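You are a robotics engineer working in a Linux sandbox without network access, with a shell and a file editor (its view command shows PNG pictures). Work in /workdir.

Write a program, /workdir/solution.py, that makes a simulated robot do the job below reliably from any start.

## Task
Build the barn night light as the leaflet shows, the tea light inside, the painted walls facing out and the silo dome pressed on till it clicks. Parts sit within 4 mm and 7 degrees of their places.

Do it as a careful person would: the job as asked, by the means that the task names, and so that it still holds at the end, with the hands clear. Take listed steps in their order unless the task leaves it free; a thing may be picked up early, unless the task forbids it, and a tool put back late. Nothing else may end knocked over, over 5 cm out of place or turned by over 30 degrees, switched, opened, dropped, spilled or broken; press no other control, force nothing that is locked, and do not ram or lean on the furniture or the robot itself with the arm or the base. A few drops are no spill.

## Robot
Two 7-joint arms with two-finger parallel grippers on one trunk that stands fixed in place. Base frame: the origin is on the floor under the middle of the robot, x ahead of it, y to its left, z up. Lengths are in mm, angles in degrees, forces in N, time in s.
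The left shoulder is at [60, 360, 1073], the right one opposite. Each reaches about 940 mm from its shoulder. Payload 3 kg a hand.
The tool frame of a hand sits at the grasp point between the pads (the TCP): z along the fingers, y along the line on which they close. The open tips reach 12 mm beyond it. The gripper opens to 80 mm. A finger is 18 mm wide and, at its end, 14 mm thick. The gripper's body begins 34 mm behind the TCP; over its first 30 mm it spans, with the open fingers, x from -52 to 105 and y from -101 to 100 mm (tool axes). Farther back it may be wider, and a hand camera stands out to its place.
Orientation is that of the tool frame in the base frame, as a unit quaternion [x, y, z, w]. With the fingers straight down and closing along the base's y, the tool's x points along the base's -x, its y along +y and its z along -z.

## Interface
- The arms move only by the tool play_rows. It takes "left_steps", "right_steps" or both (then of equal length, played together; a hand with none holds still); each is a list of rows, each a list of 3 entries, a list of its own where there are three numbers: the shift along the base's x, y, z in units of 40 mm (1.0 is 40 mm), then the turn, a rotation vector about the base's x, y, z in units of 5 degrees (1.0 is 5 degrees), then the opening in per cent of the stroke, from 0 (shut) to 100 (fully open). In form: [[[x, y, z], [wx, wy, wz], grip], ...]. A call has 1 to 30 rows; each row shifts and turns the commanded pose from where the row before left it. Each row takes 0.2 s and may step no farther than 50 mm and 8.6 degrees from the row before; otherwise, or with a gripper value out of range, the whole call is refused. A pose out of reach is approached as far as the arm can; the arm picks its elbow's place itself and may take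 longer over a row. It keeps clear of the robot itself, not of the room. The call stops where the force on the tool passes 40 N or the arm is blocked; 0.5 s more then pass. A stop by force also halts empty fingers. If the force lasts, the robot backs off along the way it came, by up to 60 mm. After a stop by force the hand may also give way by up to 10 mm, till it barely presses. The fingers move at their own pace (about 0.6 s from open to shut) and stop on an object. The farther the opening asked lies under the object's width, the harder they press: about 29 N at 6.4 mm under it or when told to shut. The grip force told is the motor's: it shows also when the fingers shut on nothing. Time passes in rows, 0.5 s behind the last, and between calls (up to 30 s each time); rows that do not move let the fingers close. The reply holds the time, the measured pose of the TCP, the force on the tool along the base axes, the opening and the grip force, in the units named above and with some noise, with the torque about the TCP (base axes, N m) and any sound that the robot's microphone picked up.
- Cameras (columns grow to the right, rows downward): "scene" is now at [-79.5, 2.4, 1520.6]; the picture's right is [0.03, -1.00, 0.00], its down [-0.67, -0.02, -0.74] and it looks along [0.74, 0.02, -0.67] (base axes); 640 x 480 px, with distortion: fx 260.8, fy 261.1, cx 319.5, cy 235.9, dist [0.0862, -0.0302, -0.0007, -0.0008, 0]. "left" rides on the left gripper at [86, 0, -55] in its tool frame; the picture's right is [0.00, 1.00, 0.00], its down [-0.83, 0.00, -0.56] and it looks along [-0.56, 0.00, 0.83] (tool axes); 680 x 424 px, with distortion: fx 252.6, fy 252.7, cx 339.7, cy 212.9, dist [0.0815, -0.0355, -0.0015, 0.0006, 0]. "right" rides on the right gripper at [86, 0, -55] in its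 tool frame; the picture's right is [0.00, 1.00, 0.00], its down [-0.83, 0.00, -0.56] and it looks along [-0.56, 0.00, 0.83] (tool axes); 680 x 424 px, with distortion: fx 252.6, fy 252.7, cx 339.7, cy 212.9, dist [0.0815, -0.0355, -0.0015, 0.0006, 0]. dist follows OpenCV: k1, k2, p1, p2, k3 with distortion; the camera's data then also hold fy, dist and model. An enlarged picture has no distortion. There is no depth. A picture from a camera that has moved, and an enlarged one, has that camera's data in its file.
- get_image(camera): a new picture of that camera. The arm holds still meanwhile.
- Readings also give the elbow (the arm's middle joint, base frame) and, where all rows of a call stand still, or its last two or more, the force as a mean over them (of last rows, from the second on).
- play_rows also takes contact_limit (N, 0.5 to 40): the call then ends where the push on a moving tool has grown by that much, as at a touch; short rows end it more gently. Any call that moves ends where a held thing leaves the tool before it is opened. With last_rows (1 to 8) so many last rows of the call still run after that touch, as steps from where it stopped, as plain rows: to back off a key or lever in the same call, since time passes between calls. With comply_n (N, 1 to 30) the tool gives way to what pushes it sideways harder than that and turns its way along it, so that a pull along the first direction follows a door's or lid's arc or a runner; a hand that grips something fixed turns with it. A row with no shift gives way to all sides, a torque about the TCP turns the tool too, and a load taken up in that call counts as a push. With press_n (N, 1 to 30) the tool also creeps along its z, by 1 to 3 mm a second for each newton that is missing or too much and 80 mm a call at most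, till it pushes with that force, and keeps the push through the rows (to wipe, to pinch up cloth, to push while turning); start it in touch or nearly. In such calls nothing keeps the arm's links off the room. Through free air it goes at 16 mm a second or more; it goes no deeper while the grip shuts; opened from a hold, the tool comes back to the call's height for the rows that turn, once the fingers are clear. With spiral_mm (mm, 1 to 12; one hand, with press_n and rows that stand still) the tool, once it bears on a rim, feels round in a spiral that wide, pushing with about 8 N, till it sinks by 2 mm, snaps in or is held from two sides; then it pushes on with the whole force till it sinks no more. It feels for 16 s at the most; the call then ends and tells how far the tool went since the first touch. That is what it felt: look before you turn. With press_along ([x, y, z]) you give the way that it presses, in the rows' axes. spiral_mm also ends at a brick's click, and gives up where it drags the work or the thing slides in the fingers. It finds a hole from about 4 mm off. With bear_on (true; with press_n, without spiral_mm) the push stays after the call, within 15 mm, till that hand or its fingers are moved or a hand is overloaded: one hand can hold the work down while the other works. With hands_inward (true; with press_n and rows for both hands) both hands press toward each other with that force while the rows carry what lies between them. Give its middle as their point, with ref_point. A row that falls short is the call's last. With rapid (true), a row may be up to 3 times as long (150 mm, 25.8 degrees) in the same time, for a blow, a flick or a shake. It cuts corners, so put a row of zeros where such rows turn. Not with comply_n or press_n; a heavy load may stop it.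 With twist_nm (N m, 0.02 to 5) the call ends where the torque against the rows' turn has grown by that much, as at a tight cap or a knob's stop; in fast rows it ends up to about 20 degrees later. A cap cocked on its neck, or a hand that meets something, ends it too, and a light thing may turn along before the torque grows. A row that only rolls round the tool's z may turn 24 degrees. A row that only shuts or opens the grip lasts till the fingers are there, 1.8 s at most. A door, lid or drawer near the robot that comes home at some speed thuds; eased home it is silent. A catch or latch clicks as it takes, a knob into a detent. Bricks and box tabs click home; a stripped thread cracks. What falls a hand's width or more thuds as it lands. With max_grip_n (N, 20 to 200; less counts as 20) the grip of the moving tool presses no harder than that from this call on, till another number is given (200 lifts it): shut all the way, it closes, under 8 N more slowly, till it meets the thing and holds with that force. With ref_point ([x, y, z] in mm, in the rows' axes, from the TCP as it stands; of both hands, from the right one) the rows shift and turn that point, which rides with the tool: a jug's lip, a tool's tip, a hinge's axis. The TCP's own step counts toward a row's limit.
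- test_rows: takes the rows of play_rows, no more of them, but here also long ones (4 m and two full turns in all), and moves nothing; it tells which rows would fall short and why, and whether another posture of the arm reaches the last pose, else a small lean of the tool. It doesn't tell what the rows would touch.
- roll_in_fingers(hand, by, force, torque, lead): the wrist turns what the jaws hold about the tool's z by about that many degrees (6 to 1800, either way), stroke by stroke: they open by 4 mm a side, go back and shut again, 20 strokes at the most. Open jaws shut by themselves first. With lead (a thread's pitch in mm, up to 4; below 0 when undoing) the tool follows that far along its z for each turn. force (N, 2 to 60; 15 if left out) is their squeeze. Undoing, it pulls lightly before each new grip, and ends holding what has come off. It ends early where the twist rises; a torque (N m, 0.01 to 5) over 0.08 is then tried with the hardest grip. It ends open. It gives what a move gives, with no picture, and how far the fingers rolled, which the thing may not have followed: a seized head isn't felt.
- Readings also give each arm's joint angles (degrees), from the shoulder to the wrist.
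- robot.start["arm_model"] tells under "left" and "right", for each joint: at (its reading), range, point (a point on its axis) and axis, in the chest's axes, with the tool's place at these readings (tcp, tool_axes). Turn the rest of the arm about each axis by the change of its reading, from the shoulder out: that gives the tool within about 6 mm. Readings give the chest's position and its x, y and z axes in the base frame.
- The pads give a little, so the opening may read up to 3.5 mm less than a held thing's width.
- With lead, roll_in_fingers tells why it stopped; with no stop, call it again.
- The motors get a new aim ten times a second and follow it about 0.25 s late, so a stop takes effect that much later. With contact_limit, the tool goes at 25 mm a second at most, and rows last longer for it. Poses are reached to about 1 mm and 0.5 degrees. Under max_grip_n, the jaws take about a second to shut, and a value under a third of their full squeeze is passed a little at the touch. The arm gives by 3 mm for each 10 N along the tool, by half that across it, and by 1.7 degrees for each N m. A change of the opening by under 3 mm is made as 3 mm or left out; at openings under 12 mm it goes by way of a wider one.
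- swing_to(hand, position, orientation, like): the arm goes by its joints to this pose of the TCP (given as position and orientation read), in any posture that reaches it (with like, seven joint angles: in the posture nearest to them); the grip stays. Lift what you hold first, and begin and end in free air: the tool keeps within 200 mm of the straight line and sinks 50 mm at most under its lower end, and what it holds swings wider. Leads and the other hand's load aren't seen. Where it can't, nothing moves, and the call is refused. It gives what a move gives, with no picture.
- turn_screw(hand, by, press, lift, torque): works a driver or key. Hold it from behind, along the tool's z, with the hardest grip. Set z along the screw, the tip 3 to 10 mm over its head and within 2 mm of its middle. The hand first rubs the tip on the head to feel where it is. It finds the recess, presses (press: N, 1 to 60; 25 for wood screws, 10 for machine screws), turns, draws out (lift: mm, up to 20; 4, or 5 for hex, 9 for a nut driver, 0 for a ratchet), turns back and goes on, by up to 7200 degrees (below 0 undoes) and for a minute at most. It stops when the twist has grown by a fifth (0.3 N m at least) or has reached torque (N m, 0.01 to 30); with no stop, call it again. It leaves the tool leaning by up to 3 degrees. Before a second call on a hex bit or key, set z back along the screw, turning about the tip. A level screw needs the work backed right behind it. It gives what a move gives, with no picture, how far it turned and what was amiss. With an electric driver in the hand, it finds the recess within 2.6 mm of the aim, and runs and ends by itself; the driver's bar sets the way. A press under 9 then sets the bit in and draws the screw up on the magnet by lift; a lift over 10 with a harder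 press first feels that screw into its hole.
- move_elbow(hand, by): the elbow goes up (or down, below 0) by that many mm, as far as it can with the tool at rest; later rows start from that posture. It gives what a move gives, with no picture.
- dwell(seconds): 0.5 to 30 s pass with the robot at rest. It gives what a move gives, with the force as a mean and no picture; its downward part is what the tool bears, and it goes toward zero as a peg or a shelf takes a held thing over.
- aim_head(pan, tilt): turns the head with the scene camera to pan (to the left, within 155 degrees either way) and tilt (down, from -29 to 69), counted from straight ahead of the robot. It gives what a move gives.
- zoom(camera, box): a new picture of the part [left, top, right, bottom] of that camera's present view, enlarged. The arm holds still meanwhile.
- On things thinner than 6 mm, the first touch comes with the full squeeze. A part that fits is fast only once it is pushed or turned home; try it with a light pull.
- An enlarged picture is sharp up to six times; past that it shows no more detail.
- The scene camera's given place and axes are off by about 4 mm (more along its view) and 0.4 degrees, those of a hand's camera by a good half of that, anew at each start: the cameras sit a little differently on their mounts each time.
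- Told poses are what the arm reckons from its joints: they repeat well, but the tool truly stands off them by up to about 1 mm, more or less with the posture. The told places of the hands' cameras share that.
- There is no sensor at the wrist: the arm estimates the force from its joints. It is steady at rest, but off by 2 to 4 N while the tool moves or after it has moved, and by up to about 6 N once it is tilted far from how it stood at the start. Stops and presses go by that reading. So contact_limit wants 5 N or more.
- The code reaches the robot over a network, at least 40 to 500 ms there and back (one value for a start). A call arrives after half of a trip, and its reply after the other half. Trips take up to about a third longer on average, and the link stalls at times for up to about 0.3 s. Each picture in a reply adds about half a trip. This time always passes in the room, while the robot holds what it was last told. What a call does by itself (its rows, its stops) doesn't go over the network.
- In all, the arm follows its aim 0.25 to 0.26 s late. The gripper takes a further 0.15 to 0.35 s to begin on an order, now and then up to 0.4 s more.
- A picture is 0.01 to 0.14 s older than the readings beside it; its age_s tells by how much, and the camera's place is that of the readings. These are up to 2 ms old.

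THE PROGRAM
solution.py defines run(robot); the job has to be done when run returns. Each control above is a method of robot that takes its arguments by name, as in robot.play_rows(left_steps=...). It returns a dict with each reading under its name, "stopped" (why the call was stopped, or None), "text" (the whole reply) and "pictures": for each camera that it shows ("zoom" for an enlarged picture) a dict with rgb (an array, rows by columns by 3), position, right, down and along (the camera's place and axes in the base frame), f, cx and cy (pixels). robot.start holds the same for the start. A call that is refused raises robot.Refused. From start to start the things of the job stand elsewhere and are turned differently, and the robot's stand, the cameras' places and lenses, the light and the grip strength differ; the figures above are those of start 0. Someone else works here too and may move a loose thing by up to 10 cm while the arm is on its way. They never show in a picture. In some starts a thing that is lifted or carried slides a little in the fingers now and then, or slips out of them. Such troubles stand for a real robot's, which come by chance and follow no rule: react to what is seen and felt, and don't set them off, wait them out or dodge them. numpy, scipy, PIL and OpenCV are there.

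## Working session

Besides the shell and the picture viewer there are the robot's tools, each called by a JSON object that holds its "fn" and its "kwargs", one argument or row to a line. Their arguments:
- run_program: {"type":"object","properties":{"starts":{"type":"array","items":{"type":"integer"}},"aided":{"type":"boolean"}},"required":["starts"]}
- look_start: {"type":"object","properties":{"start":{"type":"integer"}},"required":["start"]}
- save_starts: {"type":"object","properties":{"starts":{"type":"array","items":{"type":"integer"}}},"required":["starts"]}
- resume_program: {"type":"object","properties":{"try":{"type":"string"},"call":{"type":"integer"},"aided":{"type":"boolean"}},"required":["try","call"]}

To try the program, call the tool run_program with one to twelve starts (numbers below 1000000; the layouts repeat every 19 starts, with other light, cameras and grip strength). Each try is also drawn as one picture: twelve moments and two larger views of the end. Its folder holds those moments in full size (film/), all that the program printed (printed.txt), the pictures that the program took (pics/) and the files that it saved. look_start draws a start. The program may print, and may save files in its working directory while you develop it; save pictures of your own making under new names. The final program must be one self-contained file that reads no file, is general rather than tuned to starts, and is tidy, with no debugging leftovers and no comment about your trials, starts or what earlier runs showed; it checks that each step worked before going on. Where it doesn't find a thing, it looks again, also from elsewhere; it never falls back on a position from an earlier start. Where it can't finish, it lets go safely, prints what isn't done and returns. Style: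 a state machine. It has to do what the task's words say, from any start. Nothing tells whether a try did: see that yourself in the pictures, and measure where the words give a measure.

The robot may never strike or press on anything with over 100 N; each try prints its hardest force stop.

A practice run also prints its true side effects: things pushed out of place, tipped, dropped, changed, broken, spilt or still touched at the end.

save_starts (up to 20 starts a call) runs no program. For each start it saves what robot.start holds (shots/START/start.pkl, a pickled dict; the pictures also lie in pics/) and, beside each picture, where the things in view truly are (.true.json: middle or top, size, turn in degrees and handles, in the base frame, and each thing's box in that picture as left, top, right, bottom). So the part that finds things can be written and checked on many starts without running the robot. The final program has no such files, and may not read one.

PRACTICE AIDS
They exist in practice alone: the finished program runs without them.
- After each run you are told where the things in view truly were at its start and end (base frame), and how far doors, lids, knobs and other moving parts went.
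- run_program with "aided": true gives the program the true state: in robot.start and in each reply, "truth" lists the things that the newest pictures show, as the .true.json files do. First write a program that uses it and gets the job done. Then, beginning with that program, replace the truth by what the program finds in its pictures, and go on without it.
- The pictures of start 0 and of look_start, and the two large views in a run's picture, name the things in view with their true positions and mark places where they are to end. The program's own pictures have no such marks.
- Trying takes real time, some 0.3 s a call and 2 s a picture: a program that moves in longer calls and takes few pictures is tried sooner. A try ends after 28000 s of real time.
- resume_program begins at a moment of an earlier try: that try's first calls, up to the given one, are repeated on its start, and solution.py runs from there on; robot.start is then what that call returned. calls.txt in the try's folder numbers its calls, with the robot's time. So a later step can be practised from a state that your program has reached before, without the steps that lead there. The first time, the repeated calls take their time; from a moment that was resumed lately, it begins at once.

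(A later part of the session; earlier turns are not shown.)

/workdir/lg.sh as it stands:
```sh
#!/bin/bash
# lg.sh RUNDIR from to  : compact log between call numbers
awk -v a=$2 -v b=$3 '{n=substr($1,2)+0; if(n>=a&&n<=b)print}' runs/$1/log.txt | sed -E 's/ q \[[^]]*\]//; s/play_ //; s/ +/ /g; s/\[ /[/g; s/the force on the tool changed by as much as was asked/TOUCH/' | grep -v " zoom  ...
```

```bash
cd /workdir && grep -n "PRINT\|Trouble\|is on" runs/028_start64/log.txt | cut -c1-160 | head -30; ./lg.sh 028_start64 200 470 170 | head -170
```

```text
121:[47 93] PRINT The tea light is on.
247:[113 220] PRINT Trouble: INJECT front gable
326:[146 297] PRINT The front gable is on.
417:[191 384] PRINT Trouble: stopped in row 6 (left hand): the held thing left the tool; the commanded pose is now the measured one
605:[279 621] PRINT The back gable is on.
648:[303 675] PRINT The left wall is on.
663:[312 689] PRINT Trouble: stopped in row 6 (left hand): the held thing left the tool; the commanded pose is now the measured one
718:[337 755] PRINT Trouble: INJECT right wall
821:[393 903] PRINT The right wall is on.
874:[416 950] PRINT The roof is on.
927:[439 994] PRINT The cupola is on.
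966:[460 1036] PRINT The heart is on.
997:[476 1064] PRINT Trouble: INJECT lower white ring
1076:[512 1139] PRINT The lower white ring is on.
1127:[538 1187] PRINT The red ring is on.
1177:[564 1238] PRINT The upper white ring is on.
1231:[594 1294] PRINT The dome is on.
1269:[617 1342] PRINT The left sunflower is on.
1287:[629 1363] PRINT Trouble: INJECT right sunflower
1400:[686 1546] PRINT The right sunflower is on.
1420:[699 1570] PRINT Trouble: INJECT right pine
1544:[770 1773] PRINT The right pine is on.
1561:[781 1793] PRINT Trouble: INJECT left pine
1678:[853 1997] PRINT The left pine is on.
1696:[864 2020] PRINT Trouble: INJECT left fence
1740:[889 2087] PRINT Trouble: stopped in row 8 (left hand): the held thing left the tool; the commanded pose is now the measured one
1880:[966 2296] PRINT The left fence is on.
1897:[975 2316] PRINT Trouble: stopped in row 10 (left hand): the held thing left the tool; the commanded pose is now the measured one
1960:[1007 2398] PRINT The right fence is on.
1965:[1009 2404] PRINT All parts are on.
[200 403] l 19 [6.5 87.2 0. ] -> [801.1, 399.9, 989.9] F [0.4, 0.8, 2.6] o 80.1 g 0.1 
[202 407] l 15 [58.6 -14.9 0. ] -> [860.5, 384.2, 990.1] F [-0.2, 0.3, 1.5] o 80.1 g 0.1 
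[203 407] fit#166 board 1.00/27/0.00 [-0.67 -0. 0. 0. 0. 0.03] @ [635.42 19.26 762. ] -99.6 true-err [-0.58 1.26 0. ] -0.6 tilt 0
[203 407] fit#167 rack 0.81/1405/0.77 [-0.64 -0.31 0. 0. 0. 0.16] @ [726.33 310.37 758. ] -100.9 
[203 407] fit#168 left wall 0.74/563/0.50 [0. 0.35 0. -0.26 -0. -0. ] @ [773.18 366.51 758. ] -100.9 true-err [0.23 1.5 0.5 ] 0.1 tilt 0
[203 407] fit#169 right wall 0.86/271/0.77 [0. 0.17 0. -0.06 -0. -0. ] @ [748.76 240.86 758. ] -100.9 true-err [0.82 0.85 0.5 ] 0.1 tilt 0
[203 407] fit#170 heart 0.92/38/0.80 [0. 0.09 0. 0.43 -0. -0. ] @ [628.21 329.32 758. ] -100.9 true-err [0.14 1.33 0.1 ] 0.1 tilt 0
[203 407] fit#171 left sunflower 0.81/268/0.78 [0. -0.01 0. -0.38 -0. -0. ] @ [697.86 348.46 758. ] -100.9 true-err [-0.16 0.46 0.25] -1.9 tilt 0
[203 407] fit#172 right sunflower 0.82/108/0.76 [0. 0.12 0. -0.55 -0. -0. ] @ [685.9 285.59 758. ] -100.9 true-err [0.05 0.56 0.25] 0.1 tilt 0
[203 407] fit#173 right pine 0.96/80/0.92 [0. 0.28 -0. -0.71 -0. -0. ] @ [673.4 218.75 758. ] -100.9 true-err [0.87 0.65 -0. ] 0.1 tilt 0
[203 407] fit#174 left pine 0.94/320/0.93 [0. 0.09 0. -0.22 -0. -0. ] @ [711.02 415.18 758. ] -100.9 true-err [0.14 1.15 -0. ] 0.1 tilt 0
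[203 407] fit#175 left fence 0.00/0/0.00 [0. -0. 0. 0. 0. -0.] @ [612.6 248.82 758. ] -100.9 true-err [-0.4 0.82 0. ] 0.1 tilt 0
[203 407] fit#176 right fence 0.49/221/0.47 [0. 0.02 0. 0.03 0. -0. ] @ [643.71 409.84 758. ] -100.9 true-err [-0.29 0.84 -0. ] 0.1 tilt 0
[203 407] best#177 back gable True 0.82/2293 @ [907.42 319.14 753.84] tilt 100 true-err [0.42 1.14 0.84] 0.2 tilt 100 off 
[203 407] best#178 back gable True 0.82/2293 @ [907.43 319.14 753.84] tilt 100 true-err [0.43 1.14 0.84] 0.2 tilt 100 off 
[204 426] move_ l 0 -> [860.6, 384.5, 990.5] F [-1.6, 1.5, 2.1] o 80.1 g 0.1 left hand out of reach, approached as far as the arm can: row 1
[205 433] l 30 [-68.5 -97.1 -0.1] -> [791.5, 288.1, 990.2] F [-0.4, 1.1, 1.1] o 80.1 g 0.1 
[206 434] l 1 [-0.6 -0.8 0. ] -> [791.5, 287.2, 990.2] F [-1.0, 1.2, 1.5] o 80.1 g 0.0 
[208 438] l 19 [10.9 79.8 0. ] -> [802.0, 366.0, 989.2] F [1.4, 1.8, 3.4] o 80.1 g 0.0 
[210 442] l 15 [53.5 -13.2 0.2] -> [855.4, 353.2, 989.4] F [0.1, -0.2, 1.6] o 80.1 g 0.1 
[211 442] fit#179 board 0.84/19/0.57 [-0.15 0.95 0. 0. 0. -0.14] @ [636.38 19.25 762. ] -99.7 true-err [0.38 1.25 0. ] -0.7 tilt 0
[211 442] fit#180 rack 0.79/1316/0.73 [-0.19 -0.05 0. 0. 0. -0.03] @ [726.32 310.57 758. ] -101.0 
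[211 442] fit#181 left wall 0.66/492/0.54 [0. 0.15 0. 0.12 0. 0. ] @ [773.34 366.65 758. ] -101.0 true-err [0.34 1.65 0.5 ] 0.0 tilt 0
[211 442] fit#182 right wall 0.80/191/0.59 [0. 0.18 -0. 0.04 0. -0. ] @ [748.89 241.01 758. ] -101.0 true-err [0.93 1. 0.5 ] 0.0 tilt 0
[211 442] fit#183 heart 0.00/0/0.00 [-0. 0. 0. -0. 0. -0.] @ [628.2 329.56 758. ] -101.0 true-err [0.13 1.57 0.1 ] 0.0 tilt 0
[211 442] fit#184 left sunflower 0.79/203/0.78 [-0. 0.05 0. -0.08 -0. -0. ] @ [697.9 348.66 758. ] -101.0 true-err [-0.07 0.66 0.25] -2.0 tilt 0
[211 442] fit#185 right sunflower 0.00/5/0.00 [0. 0. 0. -0. -0. -0.] @ [685.87 285.8 758. ] -101.0 true-err [0.02 0.77 0.25] 0.0 tilt 0
[211 442] fit#186 right pine 0.00/0/0.00 [0. -0. 0. -0. 0. -0.] @ [673.34 218.97 758. ] -101.0 true-err [0.82 0.87 -0. ] 0.0 tilt 0
[211 442] fit#187 left pine 0.91/154/0.87 [-0. -0.08 0. -0.78 -0. 0. ] @ [710.97 415.39 758. ] -101.0 true-err [0.54 1.29 -0. ] 0.0 tilt 0
[211 442] fit#188 left fence 0.00/0/0.00 [0. 0. 0. 0. 0. -0.] @ [612.56 249.07 758. ] -101.0 true-err [-0.44 1.07 0. ] 0.0 tilt 0
[211 442] fit#189 right fence 0.40/99/0.19 [-0. 0.01 0. -1.19 0. -0. ] @ [643.74 410.08 758. ] -101.0 true-err [0.02 1.02 -0. ] 0.0 tilt 0
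[211 442] best#190 back gable True 0.84/2280 @ [907.83 318.96 753.15] tilt 100 true-err [0.83 0.96 0.15] 0.1 tilt 100 off 
[211 442] best#191 back gable True 0.84/2280 @ [907.83 318.96 753.15] tilt 100 true-err [0.83 0.96 0.15] 0.1 tilt 100 off 
[211 442] cpu 34.5
[211 442] == choose back gable
[211 442] == make_room back gable
[211 442] cpu 3.2
[211 442] == pick left wall
[211 442] plan left [0. -0. 48.5 0. -0. 180. ] 0 0
[212 468] l 30 [-72.3 11.7 -96.5] -> [783.3, 365.6, 893.6] F [-0.2, 0.9, 2.5] o 19.5 g 0.1 
[213 470] l 5 [-9.7 1.6 -12.9] -> [773.3, 366.6, 880.9] F [0.2, 2.9, 2.4] o 19.5 g 0.2 
[214 471] l 4 [0.1 0. -14. ] -> [773.5, 366.3, 866.4] F [0.6, 1.1, 3.2] o 19.5 g 0.1 
[215 471] fit#192 rack 0.77/360/0.69 [-0.84 -0.71 -0.13 0. 0. -0.03] @ [725.47 309.86 757.87] -101.0 
[216 473] l 6 [-0.9 -0.6 -33.6] -> [773.0, 366.1, 833.0] F [-1.6, 1.3, 2.3] o 19.5 g 0.0 
[217 476] l 10 [-0.1 0. -22.5] 9.0 -> [772.9, 366.4, 810.4] F [-0.9, 1.0, 2.2] o 19.5 g 0.0 
[218 477] l 4 [-0.1 -0.1 -4. ] 9.0 -> [772.9, 366.1, 807.0] F [0.2, -0.2, 3.4] o 19.5 g 0.2 
[219 478] l 2 [0 0 0] -> [772.9, 366.1, 807.1] F [0.3, -0.2, 3.5] o 7.2 g 35.9 
[220 480] l 6 [0.1 0.1 14.4] -> [772.3, 366.2, 821.3] F [-0.2, 1.2, 1.9] o 7.2 g 35.9 
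[220 480] == carry left wall
[221 482] l 7 [-0.5 0.1 98.1] -> [772.0, 366.9, 919.1] F [-0.2, 2.7, 2.0] o 7.2 g 36.5 
[222 484] l 5 [-41. -26.8 0.1] -> [731.7, 339.8, 919.1] F [0.1, 1.6, 0.8] o 7.2 g 36.1 
[223 485] l 6 [-0.2 0. -71. ] -> [731.3, 339.2, 848.1] F [1.1, 0.9, 2.9] o 7.2 g 36.5 
[223 485] == insert left wall
[224 485] fit#193 rack 0.89/371/0.83 [-0.05 0.07 0.06 0. 0. -0.14] @ [725.42 309.93 758.06] -101.1 
[224 485] fit#194 left wall 0.50/216/0.41 [-0.08 0.51 0.1 -0.01 -0.17 -0.01] @ [730.78 339.43 798.58] -101.0 true-err [-0.3 1.42 0.08] 0.0 tilt 0
[225 488] l 10 [0.5 0.1 -26.9] 9.0 -> [731.6, 339.7, 821.5] F [1.1, 0.2, 2.0] o 7.2 g 36.0 
[226 488] fit#195 rack 0.85/364/0.78 [0.04 -0.12 0.33 0. 0. -0.01] @ [725.46 309.81 758.33] -101.1 
[226 488] fit#196 left wall 0.55/216/0.51 [-0.08 -0. 0.08 0.12 -0.05 -0.15] @ [731.08 339.71 772.26] -101.1 true-err [0.03 0.67 -0.24] -0.1 tilt 0
[227 491] l 10 [0.1 -0.1 -6.4] 9.0 -> [731.5, 339.9, 816.1] F [1.1, 1.3, 5.9] o 7.2 g 35.8 
[227 491] == release left wall
[228 493] l 2 [0 0 0] -> [731.5, 339.9, 815.2] F [0.1, -0.4, 2.5] o 18.3 g 0.0 
[229 495] l 9 [-0.4 0.2 60. ] -> [731.1, 339.5, 875.2] F [-0.6, 1.9, 1.4] o 18.3 g 0.0 
[229 495] == survey left wall
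[230 499] l 16 [-301.3 180.2 174.8] -> [429.8, 520.5, 1049.7] F [1.8, 2.7, 1.6] o 18.3 g 0.1 
[231 500] swing l 0 -> [429.9, 520.0, 1050.2] F [0.2, 0.5, 2.6] o 18.3 g 0.1 
[232 501] aim_h r 0 -> [429.9, -520.2, 1049.7] F [-0.5, 0.4, 1.4] o 44.4 g 0.0 
[233 501] fit#197 board 0.92/553/0.91 [-1.08 -0.65 0. 0. 0. 0.11] @ [635.3 18.6 762. ] -99.6 true-err [-0.7 0.6 0. ] -0.6 tilt 0
[233 501] fit#198 rack 0.88/540/0.84 [0.79 -0.12 0. 0. 0. 0.12] @ [726.26 309.69 758. ] -101.0 
[233 501] fit#199 roof 0.79/374/0.65 [0.02 0.01 0. 0. 0. -0.04] @ [820.15 -309.06 740. ] -101.2 true-err [-1.85 0.94 0. ] -0.2 tilt 0
[233 501] fit#200 cupola 0.81/70/0.70 [0.01 0.02 0. 0. 0. 0.1 ] @ [600.67 -430.07 740.03] -90.4 true-err [-3.33 2.93 0.03] -0.4 tilt 0
[233 501] fit#201 lower white ring 1.00/78/0.97 [0. 0.01 0. 0. 0. 0. ] @ [708.38 -280.61 740.03] -90.0 
[233 501] fit#202 red ring 0.88/138/0.84 [0.01 0.01 0. 0. 0. 0. ] @ [559.01 -345. 740.03] -90.0 
[233 501] fit#203 upper white ring 1.00/83/0.97 [0.01 -0.01 0. 0. 0. 0. ] @ [625.2 -261.1 740.03] -90.0 true-err [-1.8 1.9 0.03] 21.0 tilt 0
[233 501] fit#204 dome 1.00/90/0.98 [-0.01 -0. 0. 0. 0. 0. ] @ [694.81 -386.82 740.03] -90.0 
[233 501] == seek left wall
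[234 506] l 17 [361.6 -233.5 -60. ] -> [791.4, 286.7, 989.1] F [0.9, 0.9, 0.9] o 80.1 g 0.0 
[236 510] l 19 [6. 79.9 0.2] -> [797.4, 366.8, 989.6] F [0.0, -0.7, 2.4] o 80.1 g 0.0 
[238 514] l 15 [58.5 -13.5 0.1] -> [855.7, 353.1, 989.4] F [1.1, 1.9, 2.0] o 80.1 g 0.1 
[239 514] fit#205 board 0.93/15/0.75 [-0.74 0.86 0. 0. 0. -0.08] @ [636.27 19.18 762. ] -99.7 true-err [0.27 1.18 0. ] -0.7 tilt 0
[239 514] fit#206 rack 0.81/1439/0.76 [-0.76 -0.2 0. 0. 0. 0.05] @ [726.2 310.47 758. ] -101.0 
[239 514] fit#207 left wall 0.61/530/0.48 [-0. 0.11 0. 0.14 0. 0. ] @ [732.02 339.9 767. ] -101.0 true-err [0.92 0.92 0.5 ] 0.0 tilt 0
[239 514] fit#208 right wall 0.82/236/0.57 [-0. 0.12 -0. 0.19 0. -0. ] @ [748.88 240.89 758. ] -101.0 true-err [0.85 0.89 0.5 ] 0.0 tilt 0
[239 514] fit#209 heart 0.00/0/0.00 [0. 0. -0. 0. 0. -0.] @ [628.09 329.48 758. ] -101.0 true-err [0.02 1.5 0.1 ] 0.0 tilt 0
[239 514] fit#210 left sunflower 0.85/178/0.79 [0. -0. 0. 0.08 0. -0. ] @ [697.79 348.57 758. ] -101.0 true-err [-0.22 0.57 0.25] -2.0 tilt 0
[239 514] fit#211 right sunflower 0.00/5/0.00 [0. 0. 0. 0. 0. -0.] @ [685.75 285.71 758. ] -101.0 true-err [-0.1 0.68 0.25] 0.0 tilt 0
[239 514] fit#212 right pine 0.00/0/0.00 [-0. 0. 0. -0. 0. -0.] @ [673.21 218.88 758. ] -101.0 true-err [0.68 0.79 -0. ] 0.0 tilt 0
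[239 514] fit#213 left pine 0.89/149/0.84 [0. -0.03 0. -0.42 0. -0. ] @ [710.85 415.31 758. ] -101.0 true-err [0.65 1.15 -0.01] 0.0 tilt 0
[239 514] fit#214 left fence 0.00/0/0.00 [0. 0. 0. 0. 0. 0.] @ [612.43 248.99 758. ] -101.0 true-err [-0.57 0.99 0. ] 0.0 tilt 0
[239 514] fit#215 right fence 0.23/65/0.12 [0. -0.04 0. 4.09 0. 0. ] @ [643.59 410.01 758. ] -101.0 true-err [-1.39 1.2 -0.04] 0.0 tilt 0
[239 514] best#216 back gable True 0.83/2281 @ [907.69 318.98 753.49] tilt 100 true-err [0.69 0.98 0.49] 0.1 tilt 100 off 
[239 514] best#217 back gable True 0.83/2281 @ [907.69 318.98 753.49] tilt 100 true-err [0.69 0.98 0.49] 0.1 tilt 100 off 
[239 514] cpu 18.8
[239 514] == choose left wall
[239 514] == pick back gable
[239 514] plan left [0. -10.77 -12.69 80.18 -80.18 61.52] 0 0
[239 514] route l w60 @[0 -7 -12] z[0. 1. 0.3] c9.6 > r w8 @[0 0 80] z[0. 0. -1.] c0.0
[240 535] move_ l 0 -> [855.9, 352.7, 990.3] F [1.7, 0.2, 1.6] o 80.1 g 0.0 left hand out of reach, approached as far as the arm can: row 1
[241 539] l 19 [6.9 -2.8 -110.6] -> [863.2, 349.5, 879.6] F [-0.7, 1.6, 1.9] o 68.1 g 0.1 
[242 541] l 5 [-0.1 0.2 -46.1] -> [863.1, 349.8, 833.5] F [0.0, 1.7, 1.6] o 68.1 g 0.1 
[243 541] fit#218 back gable 0.86/757/0.82 [-0.89 0.02 0.9 0. 0. -0.02] @ [869.01 341.23 761.6 ] -119.9 true-err [-0.2 0.99 1.04] 0.1 tilt 100
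[244 543] l 7 [-2.3 -2.1 -43.8] -> [860.6, 348.4, 789.5] F [-0.1, 0.3, 2.4] o 68.1 g 0.1 
[245 543] fit#219 back gable 0.81/565/0.78 [-0.09 -0.3 -0.38 0. 0. -0.02] @ [868.92 340.94 761.23] -119.9 true-err [-0.29 0.69 0.66] 0.1 tilt 100
[246 545] l 5 [-0.3 -0.7 -11.1] 9.0 -> [859.9, 347.3, 778.2] F [1.0, 2.3, 4.3] o 68.1 g 0.0 
[247 546] l 4 [-0.1 -0.2 -3.9] 9.0 -> [860.3, 347.1, 775.0] F [0.9, 1.6, 3.3] o 68.1 g 0.1 
[248 548] l 2 [0 0 0] -> [860.3, 347.1, 774.9] F [1.0, 1.8, 3.4] o 58.8 g 36.5 
[249 550] l 6 [0.5 0.6 14.3] -> [861.1, 347.9, 789.2] F [-0.2, 0.8, 0.5] o 58.8 g 36.6 
[249 550] == hand_over back gable
[249 550] route l w60 @[0 -7 -12] z[0. 1. 0.3] c9.6 > r w8 @[0 0 80] z[0. 0. -1.] c0.0
[250 552] l 8 [0.3 0. 155.7] -> [861.5, 348.1, 944.8] F [1.5, -0.1, 2.4] o 58.8 g 36.5 
[251 555] l 15 [-161.2 -306.5 115.3] -> [699.5, 41.9, 1060.1] F [0.3, -0.1, -0.4] o 58.8 g 36.0 
[252 560] r 21 [269.3 359.8 151.1] -> [699.0, -160.1, 1200.8] F [-0.2, 0.9, 0.7] o 80.1 g 0.0 
[254 567] r 30 [0. 0. 0.1] -> [698.8, -160.0, 1200.8] F [-0.7, 1.2, 1.1] o 80.1 g 0.0 
[255 568] r 5 [0. 0. 0.] -> [699.2, -160.9, 1201.2] F [-0.6, 0.7, 0.9] o 80.1 g 0.0 
[257 572] r 13 [0. 0.2 0. ] -> [699.3, -160.1, 1200.7] F [-1.2, 0.1, 2.2] o 80.1 g 0.0 
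[258 572] fit#220 back gable 0.78/1398/0.73 [-1.19 1.42 0.73 -0.59 0.63 -0.32] @ [700.76 23.56 1058.12] 179.5 true-err [1.21 0.02 -0.11] -0.5 tilt 53
[259 575] r 11 [-0.2 73. -59.6] -> [698.8, -86.9, 1141.5] F [-1.2, 0.3, 1.0] o 20.4 g 0.0 
[260 580] r 22 [0.7 43.9 -33.1] 9.0 -> [699.4, -43.0, 1108.5] F [-0.6, 1.2, 1.4] o 20.4 g 0.0 
[261 581] r 2 [0 0 0] -> [699.5, -43.1, 1108.4] F [-0.3, 0.9, 0.7] o 8.1 g 36.3 
[262 582] l 2 [0 0 0] -> [699.5, 41.7, 1059.9] F [-0.6, -1.9, 1.9] o 67.8 g 0.0 
[263 586] l 16 [-1.1 119. 91.4] -> [698.4, 160.4, 1151.2] F [-0.2, -1.4, 1.1] o 67.8 g 0.0 
[264 588] l 5 [-0.3 -0.1 51.5] -> [698.4, 159.6, 1202.6] F [0.0, -0.9, 1.0] o 67.8 g 0.0 
[265 589] move_ l 0 -> [698.3, 159.9, 1202.8] F [1.3, 0.0, 1.0] o 67.8 g 0.0 left hand out of reach, approached as far as the arm can: row 1
[266 593] l 18 [-268.4 359.9 0.1] -> [429.4, 520.2, 1203.2] F [-0.5, 0.4, 0.8] o 67.8 g 0.0 
[267 596] l 10 [0.2 -0.1 -153. ] -> [430.1, 519.3, 1050.1] F [0.8, 2.4, 2.8] o 67.8 g 0.0 
[268 597] swing l 0 -> [429.7, 520.1, 1050.1] F [-0.1, 1.3, 3.6] o 67.8 g 0.0 
[268 597] == carry back gable
[269 598] move_ r 0 -> [699.6, -43.4, 1108.2] F [-0.6, 0.0, 0.9] o 8.1 g 36.2 right hand out of reach, approached as far as the arm can: row 1
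[269 598] SLIP back gable tool-frame [51.52 -0.14 13.4 ] at [699.0, -12.0, 1085.0] tilt 53 yaw 180.0
[270 603] r 20 [7.7 86. -121.7] -> [707.4, 42.6, 986.1] F [-0.7, 0.0, 0.4] o 8.1 g 36.0 
[271 605] r 8 [0. 0. -100.] -> [707.2, 42.6, 886.8] F [1.0, 1.3, 1.5] o 8.1 g 35.9 
[271 605] == insert back gable
[272 605] fit#221 board 0.71/469/0.68 [-0.28 -0.39 -0.68 0. 0. 0.09] @ [635.99 18.79 761.32] -99.6 true-err [-0.01 0.79 -0.68] -0.6 tilt 0
[272 605] fit#222 back gable 0.94/336/0.64 [0.53 0.21 0.31 0.19 -0.22 -0.29] @ [706.84 42.94 803.01] 79.9 true-err [-1.03 -0.05 -0.49] -0.1 tilt 0
[272 605] fit#223 back gable 0.94/336/0.64 [0.56 0.2 3.26 0.18 -0.27 -0.29] @ [706.87 43.07 802.97] 79.9 true-err [-1.01 0.03 -0.53] -0.1 tilt 0
[272 605] fit#224 back gable 0.95/335/0.63 [0.61 0.19 6.05 0.16 -0.39 -0.3 ] @ [706.95 43.3 802.76] 79.9 true-err [-0.97 0.18 -0.74] -0.1 tilt 0
[273 609] r 11 [-0.1 -0.8 -28.1] 9.0 -> [707.1, 42.1, 857.9] F [-0.5, 0.4, 1.6] o 8.1 g 36.6 
[274 609] fit#225 board 0.74/445/0.70 [-0.22 -0.06 -0.44 0. 0. 0.01] @ [635.76 18.73 761.56] -99.6 true-err [-0.24 0.73 -0.44] -0.6 tilt 0
[274 609] fit#226 back gable 0.94/316/0.58 [0.18 -0.1 -0.06 -0.05 -0.04 -0.11] @ [706.82 42.25 774.46] 80.3 true-err [-1.06 0.27 -0.04] -0.7 tilt 0
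[274 609] fit#227 back gable 0.94/316/0.57 [0.29 -0.1 3.03 -0.06 -0.11 -0.12] @ [706.89 42.46 774.26] 80.3 true-err [-1.01 0.44 -0.24] -0.7 tilt 0
[274 609] fit#228 back gable 0.90/317/0.45 [0.27 -0.06 5.45 -0.04 -0.24 -0.04] @ [706.85 42.67 773.68] 80.3 true-err [-1.06 0.53 -0.83] -0.7 tilt 0
[275 614] r 22 [-0.4 -0.2 -15.1] 9.0 -> [707.5, 41.6, 845.3] F [-0.1, -1.0, 4.9] o 8.1 g 36.2 
[275 614] == release back gable
[276 616] r 2 [0 0 0] -> [706.9, 41.8, 843.5] F [-0.3, 0.4, 0.6] o 18.0 g 0.0 
[277 618] r 9 [0. 0. 60.] -> [706.6, 41.6, 903.4] F [-0.3, 1.2, 0.9] o 18.0 g 0.0 
[277 618] == check back gable
[278 621] r 9 [10.5 -18.4 3.1] -> [717.7, 23.3, 907.1] F [0.5, 0.7, 0.8] o 18.0 g 0.0 
[279 621] fit#229 board 0.76/651/0.66 [0.36 0.17 -0.46 0. 0. 0.16] @ [636.12 18.9 761.54] -99.4 true-err [0.12 0.9 -0.46] -0.4 tilt 0
[279 621] fit#230 back gable 0.91/669/0.89 [-0.07 -0.08 -0.01 -0.07 0.08 0.24] @ [707.03 42.54 761.53] 80.8 true-err [0.04 0.61 0.03] -0.2 tilt 0
[279 621] PRINT The back gable is on.
[279 621] == choose back gable
[279 621] == pick left wall
[279 621] plan left [0. -0. 52. 0. -0. 180.] 0 0
[280 626] r 23 [-287.4 -543.3 143.3] -> [430.3, -519.8, 1050.1] F [0.5, 0.7, 0.5] o 18.0 g 0.0 
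[281 628] swing r 0 -> [429.9, -519.7, 1050.0] F [0.3, 0.5, 1.8] o 18.0 g 0.0 
[282 632] l 16 [301.9 -179.9 -171. ] -> [731.9, 339.2, 878.9] F [0.3, 1.4, 2.9] o 20.1 g 0.0 
[283 632] fit#231 rack 0.84/458/0.82 [-0.39 -0.7 -0.07 0. 0. -0.12] @ [725.81 309.77 757.93] -101.1 
[284 634] l 7 [-0.3 -0.6 -37.1] -> [731.7, 339.6, 842.2] F [-0.7, 2.1, 3.4] o 20.1 g 0.2 
[285 636] l 8 [0. -0.1 -19.1] 9.0 -> [731.4, 339.6, 823.1] F [0.3, 0.9, 3.4] o 20.1 g 0.0 
[286 637] l 4 [0.1 -0.1 -4.1] 9.0 -> [731.8, 338.8, 818.2] F [1.1, 0.4, 4.8] o 20.1 g 0.1 
[287 639] l 2 [0 0 0] -> [731.8, 339.2, 818.2] F [0.8, 0.2, 3.1] o 7.2 g 36.3 
[288 640] l 6 [0.1 0.1 13.6] -> [731.7, 339.4, 832.3] F [0.4, 1.5, 0.7] o 7.2 g 36.2 
[288 640] == carry left wall
[289 642] l 7 [-0.1 0.1 117.6] -> [731.4, 339.3, 949.9] F [-0.5, 0.8, -0.1] o 7.2 g 35.9 
[290 646] l 16 [-60.8 -246.2 0. ] -> [671.0, 93.3, 949.4] F [0.6, 2.8, 2.7] o 7.2 g 35.8 
[291 648] l 5 [0. 0. -42.9] -> [670.9, 92.8, 906.8] F [2.0, 0.5, 1.7] o 7.2 g 35.7 
[291 648] == insert left wall
[292 648] fit#232 board 0.84/536/0.81 [0.05 -0.24 0.39 0. 0. -0.06] @ [636.17 18.66 762.39] -99.5 true-err [0.17 0.66 0.39] -0.5 tilt 0
[292 648] fit#233 left wall 0.92/221/0.37 [-0.22 0.59 0.03 -0.1 0.05 0.11] @ [670.9 93.53 855.5 ] 170.8 true-err [0.89 0.61 -0. ] -0.2 tilt 0
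[292 648] fit#234 left wall 0.91/214/0.43 [-0.14 0.64 2.82 -0.1 -0.13 0.13] @ [671.15 93.52 854.57] 170.8 true-err [1.08 0.61 -0.93] -0.2 tilt 0
[292 648] fit#235 left wall 0.68/214/0.35 [0. 0.55 2.54 -0.08 0.04 0.02] @ [671.12 93.45 851.28] 170.7 true-err [1.11 0.53 -4.22] -0.3 tilt 0
```

```bash
cd /workdir && cat devwrap.py; cat judge.py; cat pic.py
```

```text
# ======================================================== development logging
import pickle as _pk, time as _time, traceback as _tb, builtins as _bi
np.set_printoptions(suppress=True, precision=2, linewidth=200)
_LOG = open("log.txt", "w"); _FITS = []; _S = dict(n=0, t=0.0, truth=None, pic=0)
def _log(*a): _bi.print(f"[{_S['n']} {_S['t']:.0f}]", *a, file=_LOG, flush=True)
def print(*a):
    _log("PRINT", *a)
    if "is on" not in str(a[0]): _bi.print(f"[{_S['n']}]", *a)
class _Rec:
    def __init__(s, r): s._r = r; s.start = r.start; s.Refused = r.Refused
    def __getattr__(s, name):
        def call(**k):
            r = getattr(s._r, name)(**k); _S['n'] += 1; _S['t'] = r.get('time', _S['t'])
            if r.get('truth'): _S['truth'] = r['truth']
            if name == 'zoom':
                _S['pic'] = _S['n']; _log('zoom', k['camera'], k['box']); return r
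            h = k.get('hand') or ('left' if 'left_steps' in k else 'right')
            odd = {a: b for a, b in r.items() if not a.startswith(('left', 'right', 'time', 'chest', 'head', 'text', 'pict', 'truth', 'stopped'))}
            if odd: _log('  odd', odd)
            rows = k.get(h + '_steps'); d = np.sum([x[0] for x in rows], 0) * 40 if rows else ''
            extra = [l for l in r['text'].split('\n') if l and not l.startswith(('left_', 'right_', 'time', 'chest', 'head')) and 'joints allow' not in l]
            _log(name[:5], h[0], len(rows or []), d, k.get('contact_limit', ''), '->', r[h + '_position'], 'F', r[h + '_wrist_force'], 'o', r[h + '_opening'], 'g', r[h + '_grasp_force'], 'q', np.round(r[h + '_joint angles']).astype(int), ' | '.join(extra)[:260])
            _watch(r, h)
            return r
        return call
_W = {}
def _watch(r, h):
    job = _S.get('job')
    if not job or not r.get('truth'): return
    arm = getattr(job.bench, h)
    T = shift(*r[h + '_position']); T[:3, :3] = Rotation.from_quat(r[h + '_orientation']).as_matrix()
    for t in job.bench.things:
        if t.carrier is not arm.palm:
            if t.carrier is None or t.carrier.shape is not PALM: _W.pop(t.name, None)
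            continue
        c = [q for q in r['truth'] if t.name.split()[-1] in q['name']]
        if not c: continue
        m = apply(T @ t.local, t.shape.middle); q = min(c, key=lambda q: norm(m - q['centre'])); loc = apply(inv(T), q['centre'])
        if t.name not in _W:
            if norm(m - q['centre']) > 30: continue
            _W[t.name] = apply(t.local, t.shape.middle)
        if norm(loc - _W[t.name]) > 2.6 and norm(_W[t.name]) < 90:
            _log('  SLIP', t.name, 'tool-frame', loc - _W[t.name], 'at', q['centre'], 'tilt', q['tilt'], 'yaw', q['yaw']); _W[t.name] = loc
_fit0 = fit
_init0 = View.__init__
def _init(self, *a):
    _init0(self, *a); self.pic = _S['pic']
View.__init__ = _init
def _rec(v, thing, **k):
    idx = {id(t): i for i, t in enumerate(v.things)}
    job = _S.get('job')
    if job: idx.update({id(job.bench.left.palm): len(v.things) - 6, id(job.bench.right.palm): len(v.things) - 3})
    return dict(pic=v.pic, camera=v.camera, f=v.focal, c=v.centre, colour=np.array(v.table_colour), thing=idx.get(id(thing)), truth=_S['truth'],
                state=[(idx.get(id(t.carrier)), t.local) for t in v.things], **k)
def _err(thing, within=12):
    err = ''
    for t in _S['truth'] or []:
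        d = thing.middle() - t['centre']
        if norm(d) < within and thing.name.split()[-1] in t['name']: err = f"true-err {d} {wrap(2 * (yaw_of(thing.pose) - t['yaw'])) / 2:.1f} tilt {t['tilt']}"
    return err
def fit(views, thing, spread, reach, about=None, **k):
    if _S.get('quiet'): return _fit0(views, thing, spread, reach, about, **k)
    rec = _rec(views[0], thing, spread=spread, reach=reach, about=about)
    if len(views) > 1: rec['views'] = [_rec(v, thing) for v in views]
    before = thing.pose; frame = before if about is None else about
    m = _fit0(views, thing, spread, reach, about, **k)
    if (reach == 2.2 and m.share + m.least < 0.95) or (reach == 12 and m.share < 0.45): return m
    _FITS.append(rec)
    _log(f"  fit#{len(_FITS) - 1}", thing.name, f"{m.share:.2f}/{m.count}/{m.least:.2f}", six_of(inv(frame) @ thing.pose @ inv(before) @ frame), '@', thing.pose[:3, 3], f"{yaw_of(thing.pose):.1f}", _err(thing))
    return m
def _desc(p):
    g = p.grasp; return f"{p.arm.side[0]} w{g.width:.0f} @{np.round(apply(p.hold, (0, 0, 3.5))).astype(int)} z{np.round(p.hold[:3, 2], 1)} c{g.cost:.1f}" + (' > ' + _desc(p.then) if p.then else '')
_best0 = best_fit
def best_fit(views, thing, poses):
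    rec = _rec(views[0], thing, poses=poses); rec['views'] = [_rec(v, thing) for v in views]; _FITS.append(rec)
    _S['quiet'] = True; r = _best0(views, thing, poses)
    p = thing.pose; m = _fit0(views, thing, (0,) * 6, 1); thing.pose = p; _S['quiet'] = False
    tr = [(t['centre'], t['tilt']) for t in _S['truth'] or [] if thing.name.split()[-1] in t['name']]
    _log(f"  best#{len(_FITS) - 1}", thing.name, r, f"{m.share:.2f}/{m.count}", '@', thing.middle(), 'tilt %.0f' % angle(p[:3, 2], UP), _err(thing) or tr, 'off', six_of(inv(poses[0]) @ p) if len(poses) == 15 else '')
    return r
def _wrap(name):
    f = getattr(Job, name)
    def g(self):
        t0 = _time.process_time(); _log('==', name, self.step.part.name if self.step else '')
        if name in ('pick',): _log('  plan', self.arm.side, six_of(self.plan.grasp.pose @ DOWN), self.plan.first, self.plan.last)
        if name in ('pick', 'hand_over') and self.plan.then: _log('  route', _desc(self.plan))
        if name == 'drag': _log('  haul', self.haul.base.name, self.haul.way[0], self.haul.way[-1])
        r = f(self)
        if name == 'insert' and self.way_back and abs(self.sag()) > 1.5: _log('  SAG %.1f' % self.sag())
        if _time.process_time() - t0 > 3: _log('  cpu %.1f' % (_time.process_time() - t0))
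        return r
    setattr(Job, name, g)
_names = list(vars(Job))
for _n in _names[_names.index('survey'):_names.index('finish') + 1]: _wrap(_n)
def run(robot):
    t0 = _time.time()
    try: _S['job'] = Job(_Rec(robot)); _S['job'].run()
    except Exception: _log(_tb.format_exc()); _bi.print(_tb.format_exc()[-900:])
    _pk.dump(_FITS, open('fits.pkl', 'wb')); _log('real', _time.time() - t0, 'cpu', _time.process_time())
# built parts that were off their place in any truth after they were declared on
from rf import *
import re
b=Thing('b',BOARD,None,np.eye(4));S=leaflet(b,Thing('r',RACK))
for s in S: s.part.carrier,s.part.local=s.base,s.seat
for d in sorted(glob.glob('keep/%03d_*'%int(sys.argv[1]))):
    on={m[2]:int(m[1]) for m in re.finditer(r'\[(\d+) \d+\] PRINT The (.*) is on',open(d+'/log.txt').read())};bad={};seen=set()
    for rec in pickle.load(open(d+'/fits.pkl','rb')):
        q=[q for q in rec['truth'] or [] if 'board' in q['name']]
        if not q or rec['pic'] in seen: continue
        seen.add(rec['pic']);b.local=shift(*q[0]['centre'][:2],762)@turn(z=q[0]['yaw'])
        for s in S:
            if on.get(s.part.name,1e9)<=rec['pic']:
                c=[(norm(s.part.middle()-q['centre']),q['tilt']) for q in rec['truth'] if s.part.name.split()[-1] in q['name']]
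                if c and min(c)[0]<25:
                    e,t=min(c);t=min(t,180-t)
                    if e>3 or t>3: bad[s.part.name]=(bad.get(s.part.name,(rec['pic'],))[0],round(float(e),1),t)
                    else: bad.pop(s.part.name,None)
    if bad: print(d[5:],len(on),bad)
# pic.py RUN_START:call ... -> m.png with the zoom picture at or after that call
import sys,glob,cv2,numpy as np
from dev import show
ims=[]
for a in sys.argv[1:]:
    n,c=a.split(':');d=(glob.glob('/workdir/keep/%03d_start%s'%(int(n.split('_')[0]),n.split('_')[1]))+glob.glob('/workdir/runs/%03d_start%s'%(int(n.split('_')[0]),n.split('_')[1])))[0]
    zs=[int(l[1:].split()[0]) for l in open(d+'/log.txt') if '] zoom ' in l];i=min(i for i,z in enumerate(zs) if z>=int(c))
    im=cv2.imread(sorted(glob.glob(d+'/pics/*_zoom.png'),key=lambda f:int(f.split('/')[-1].split('_')[0]))[i])[:,:,::-1]
    s=min(680/im.shape[1],424/im.shape[0]);im=cv2.resize(im,None,fx=s,fy=s);o=np.zeros((424,680,3),np.uint8);o[:im.shape[0],:im.shape[1]]=im[:424,:680];ims.append(o);print(zs[i])
show(ims,2)
```

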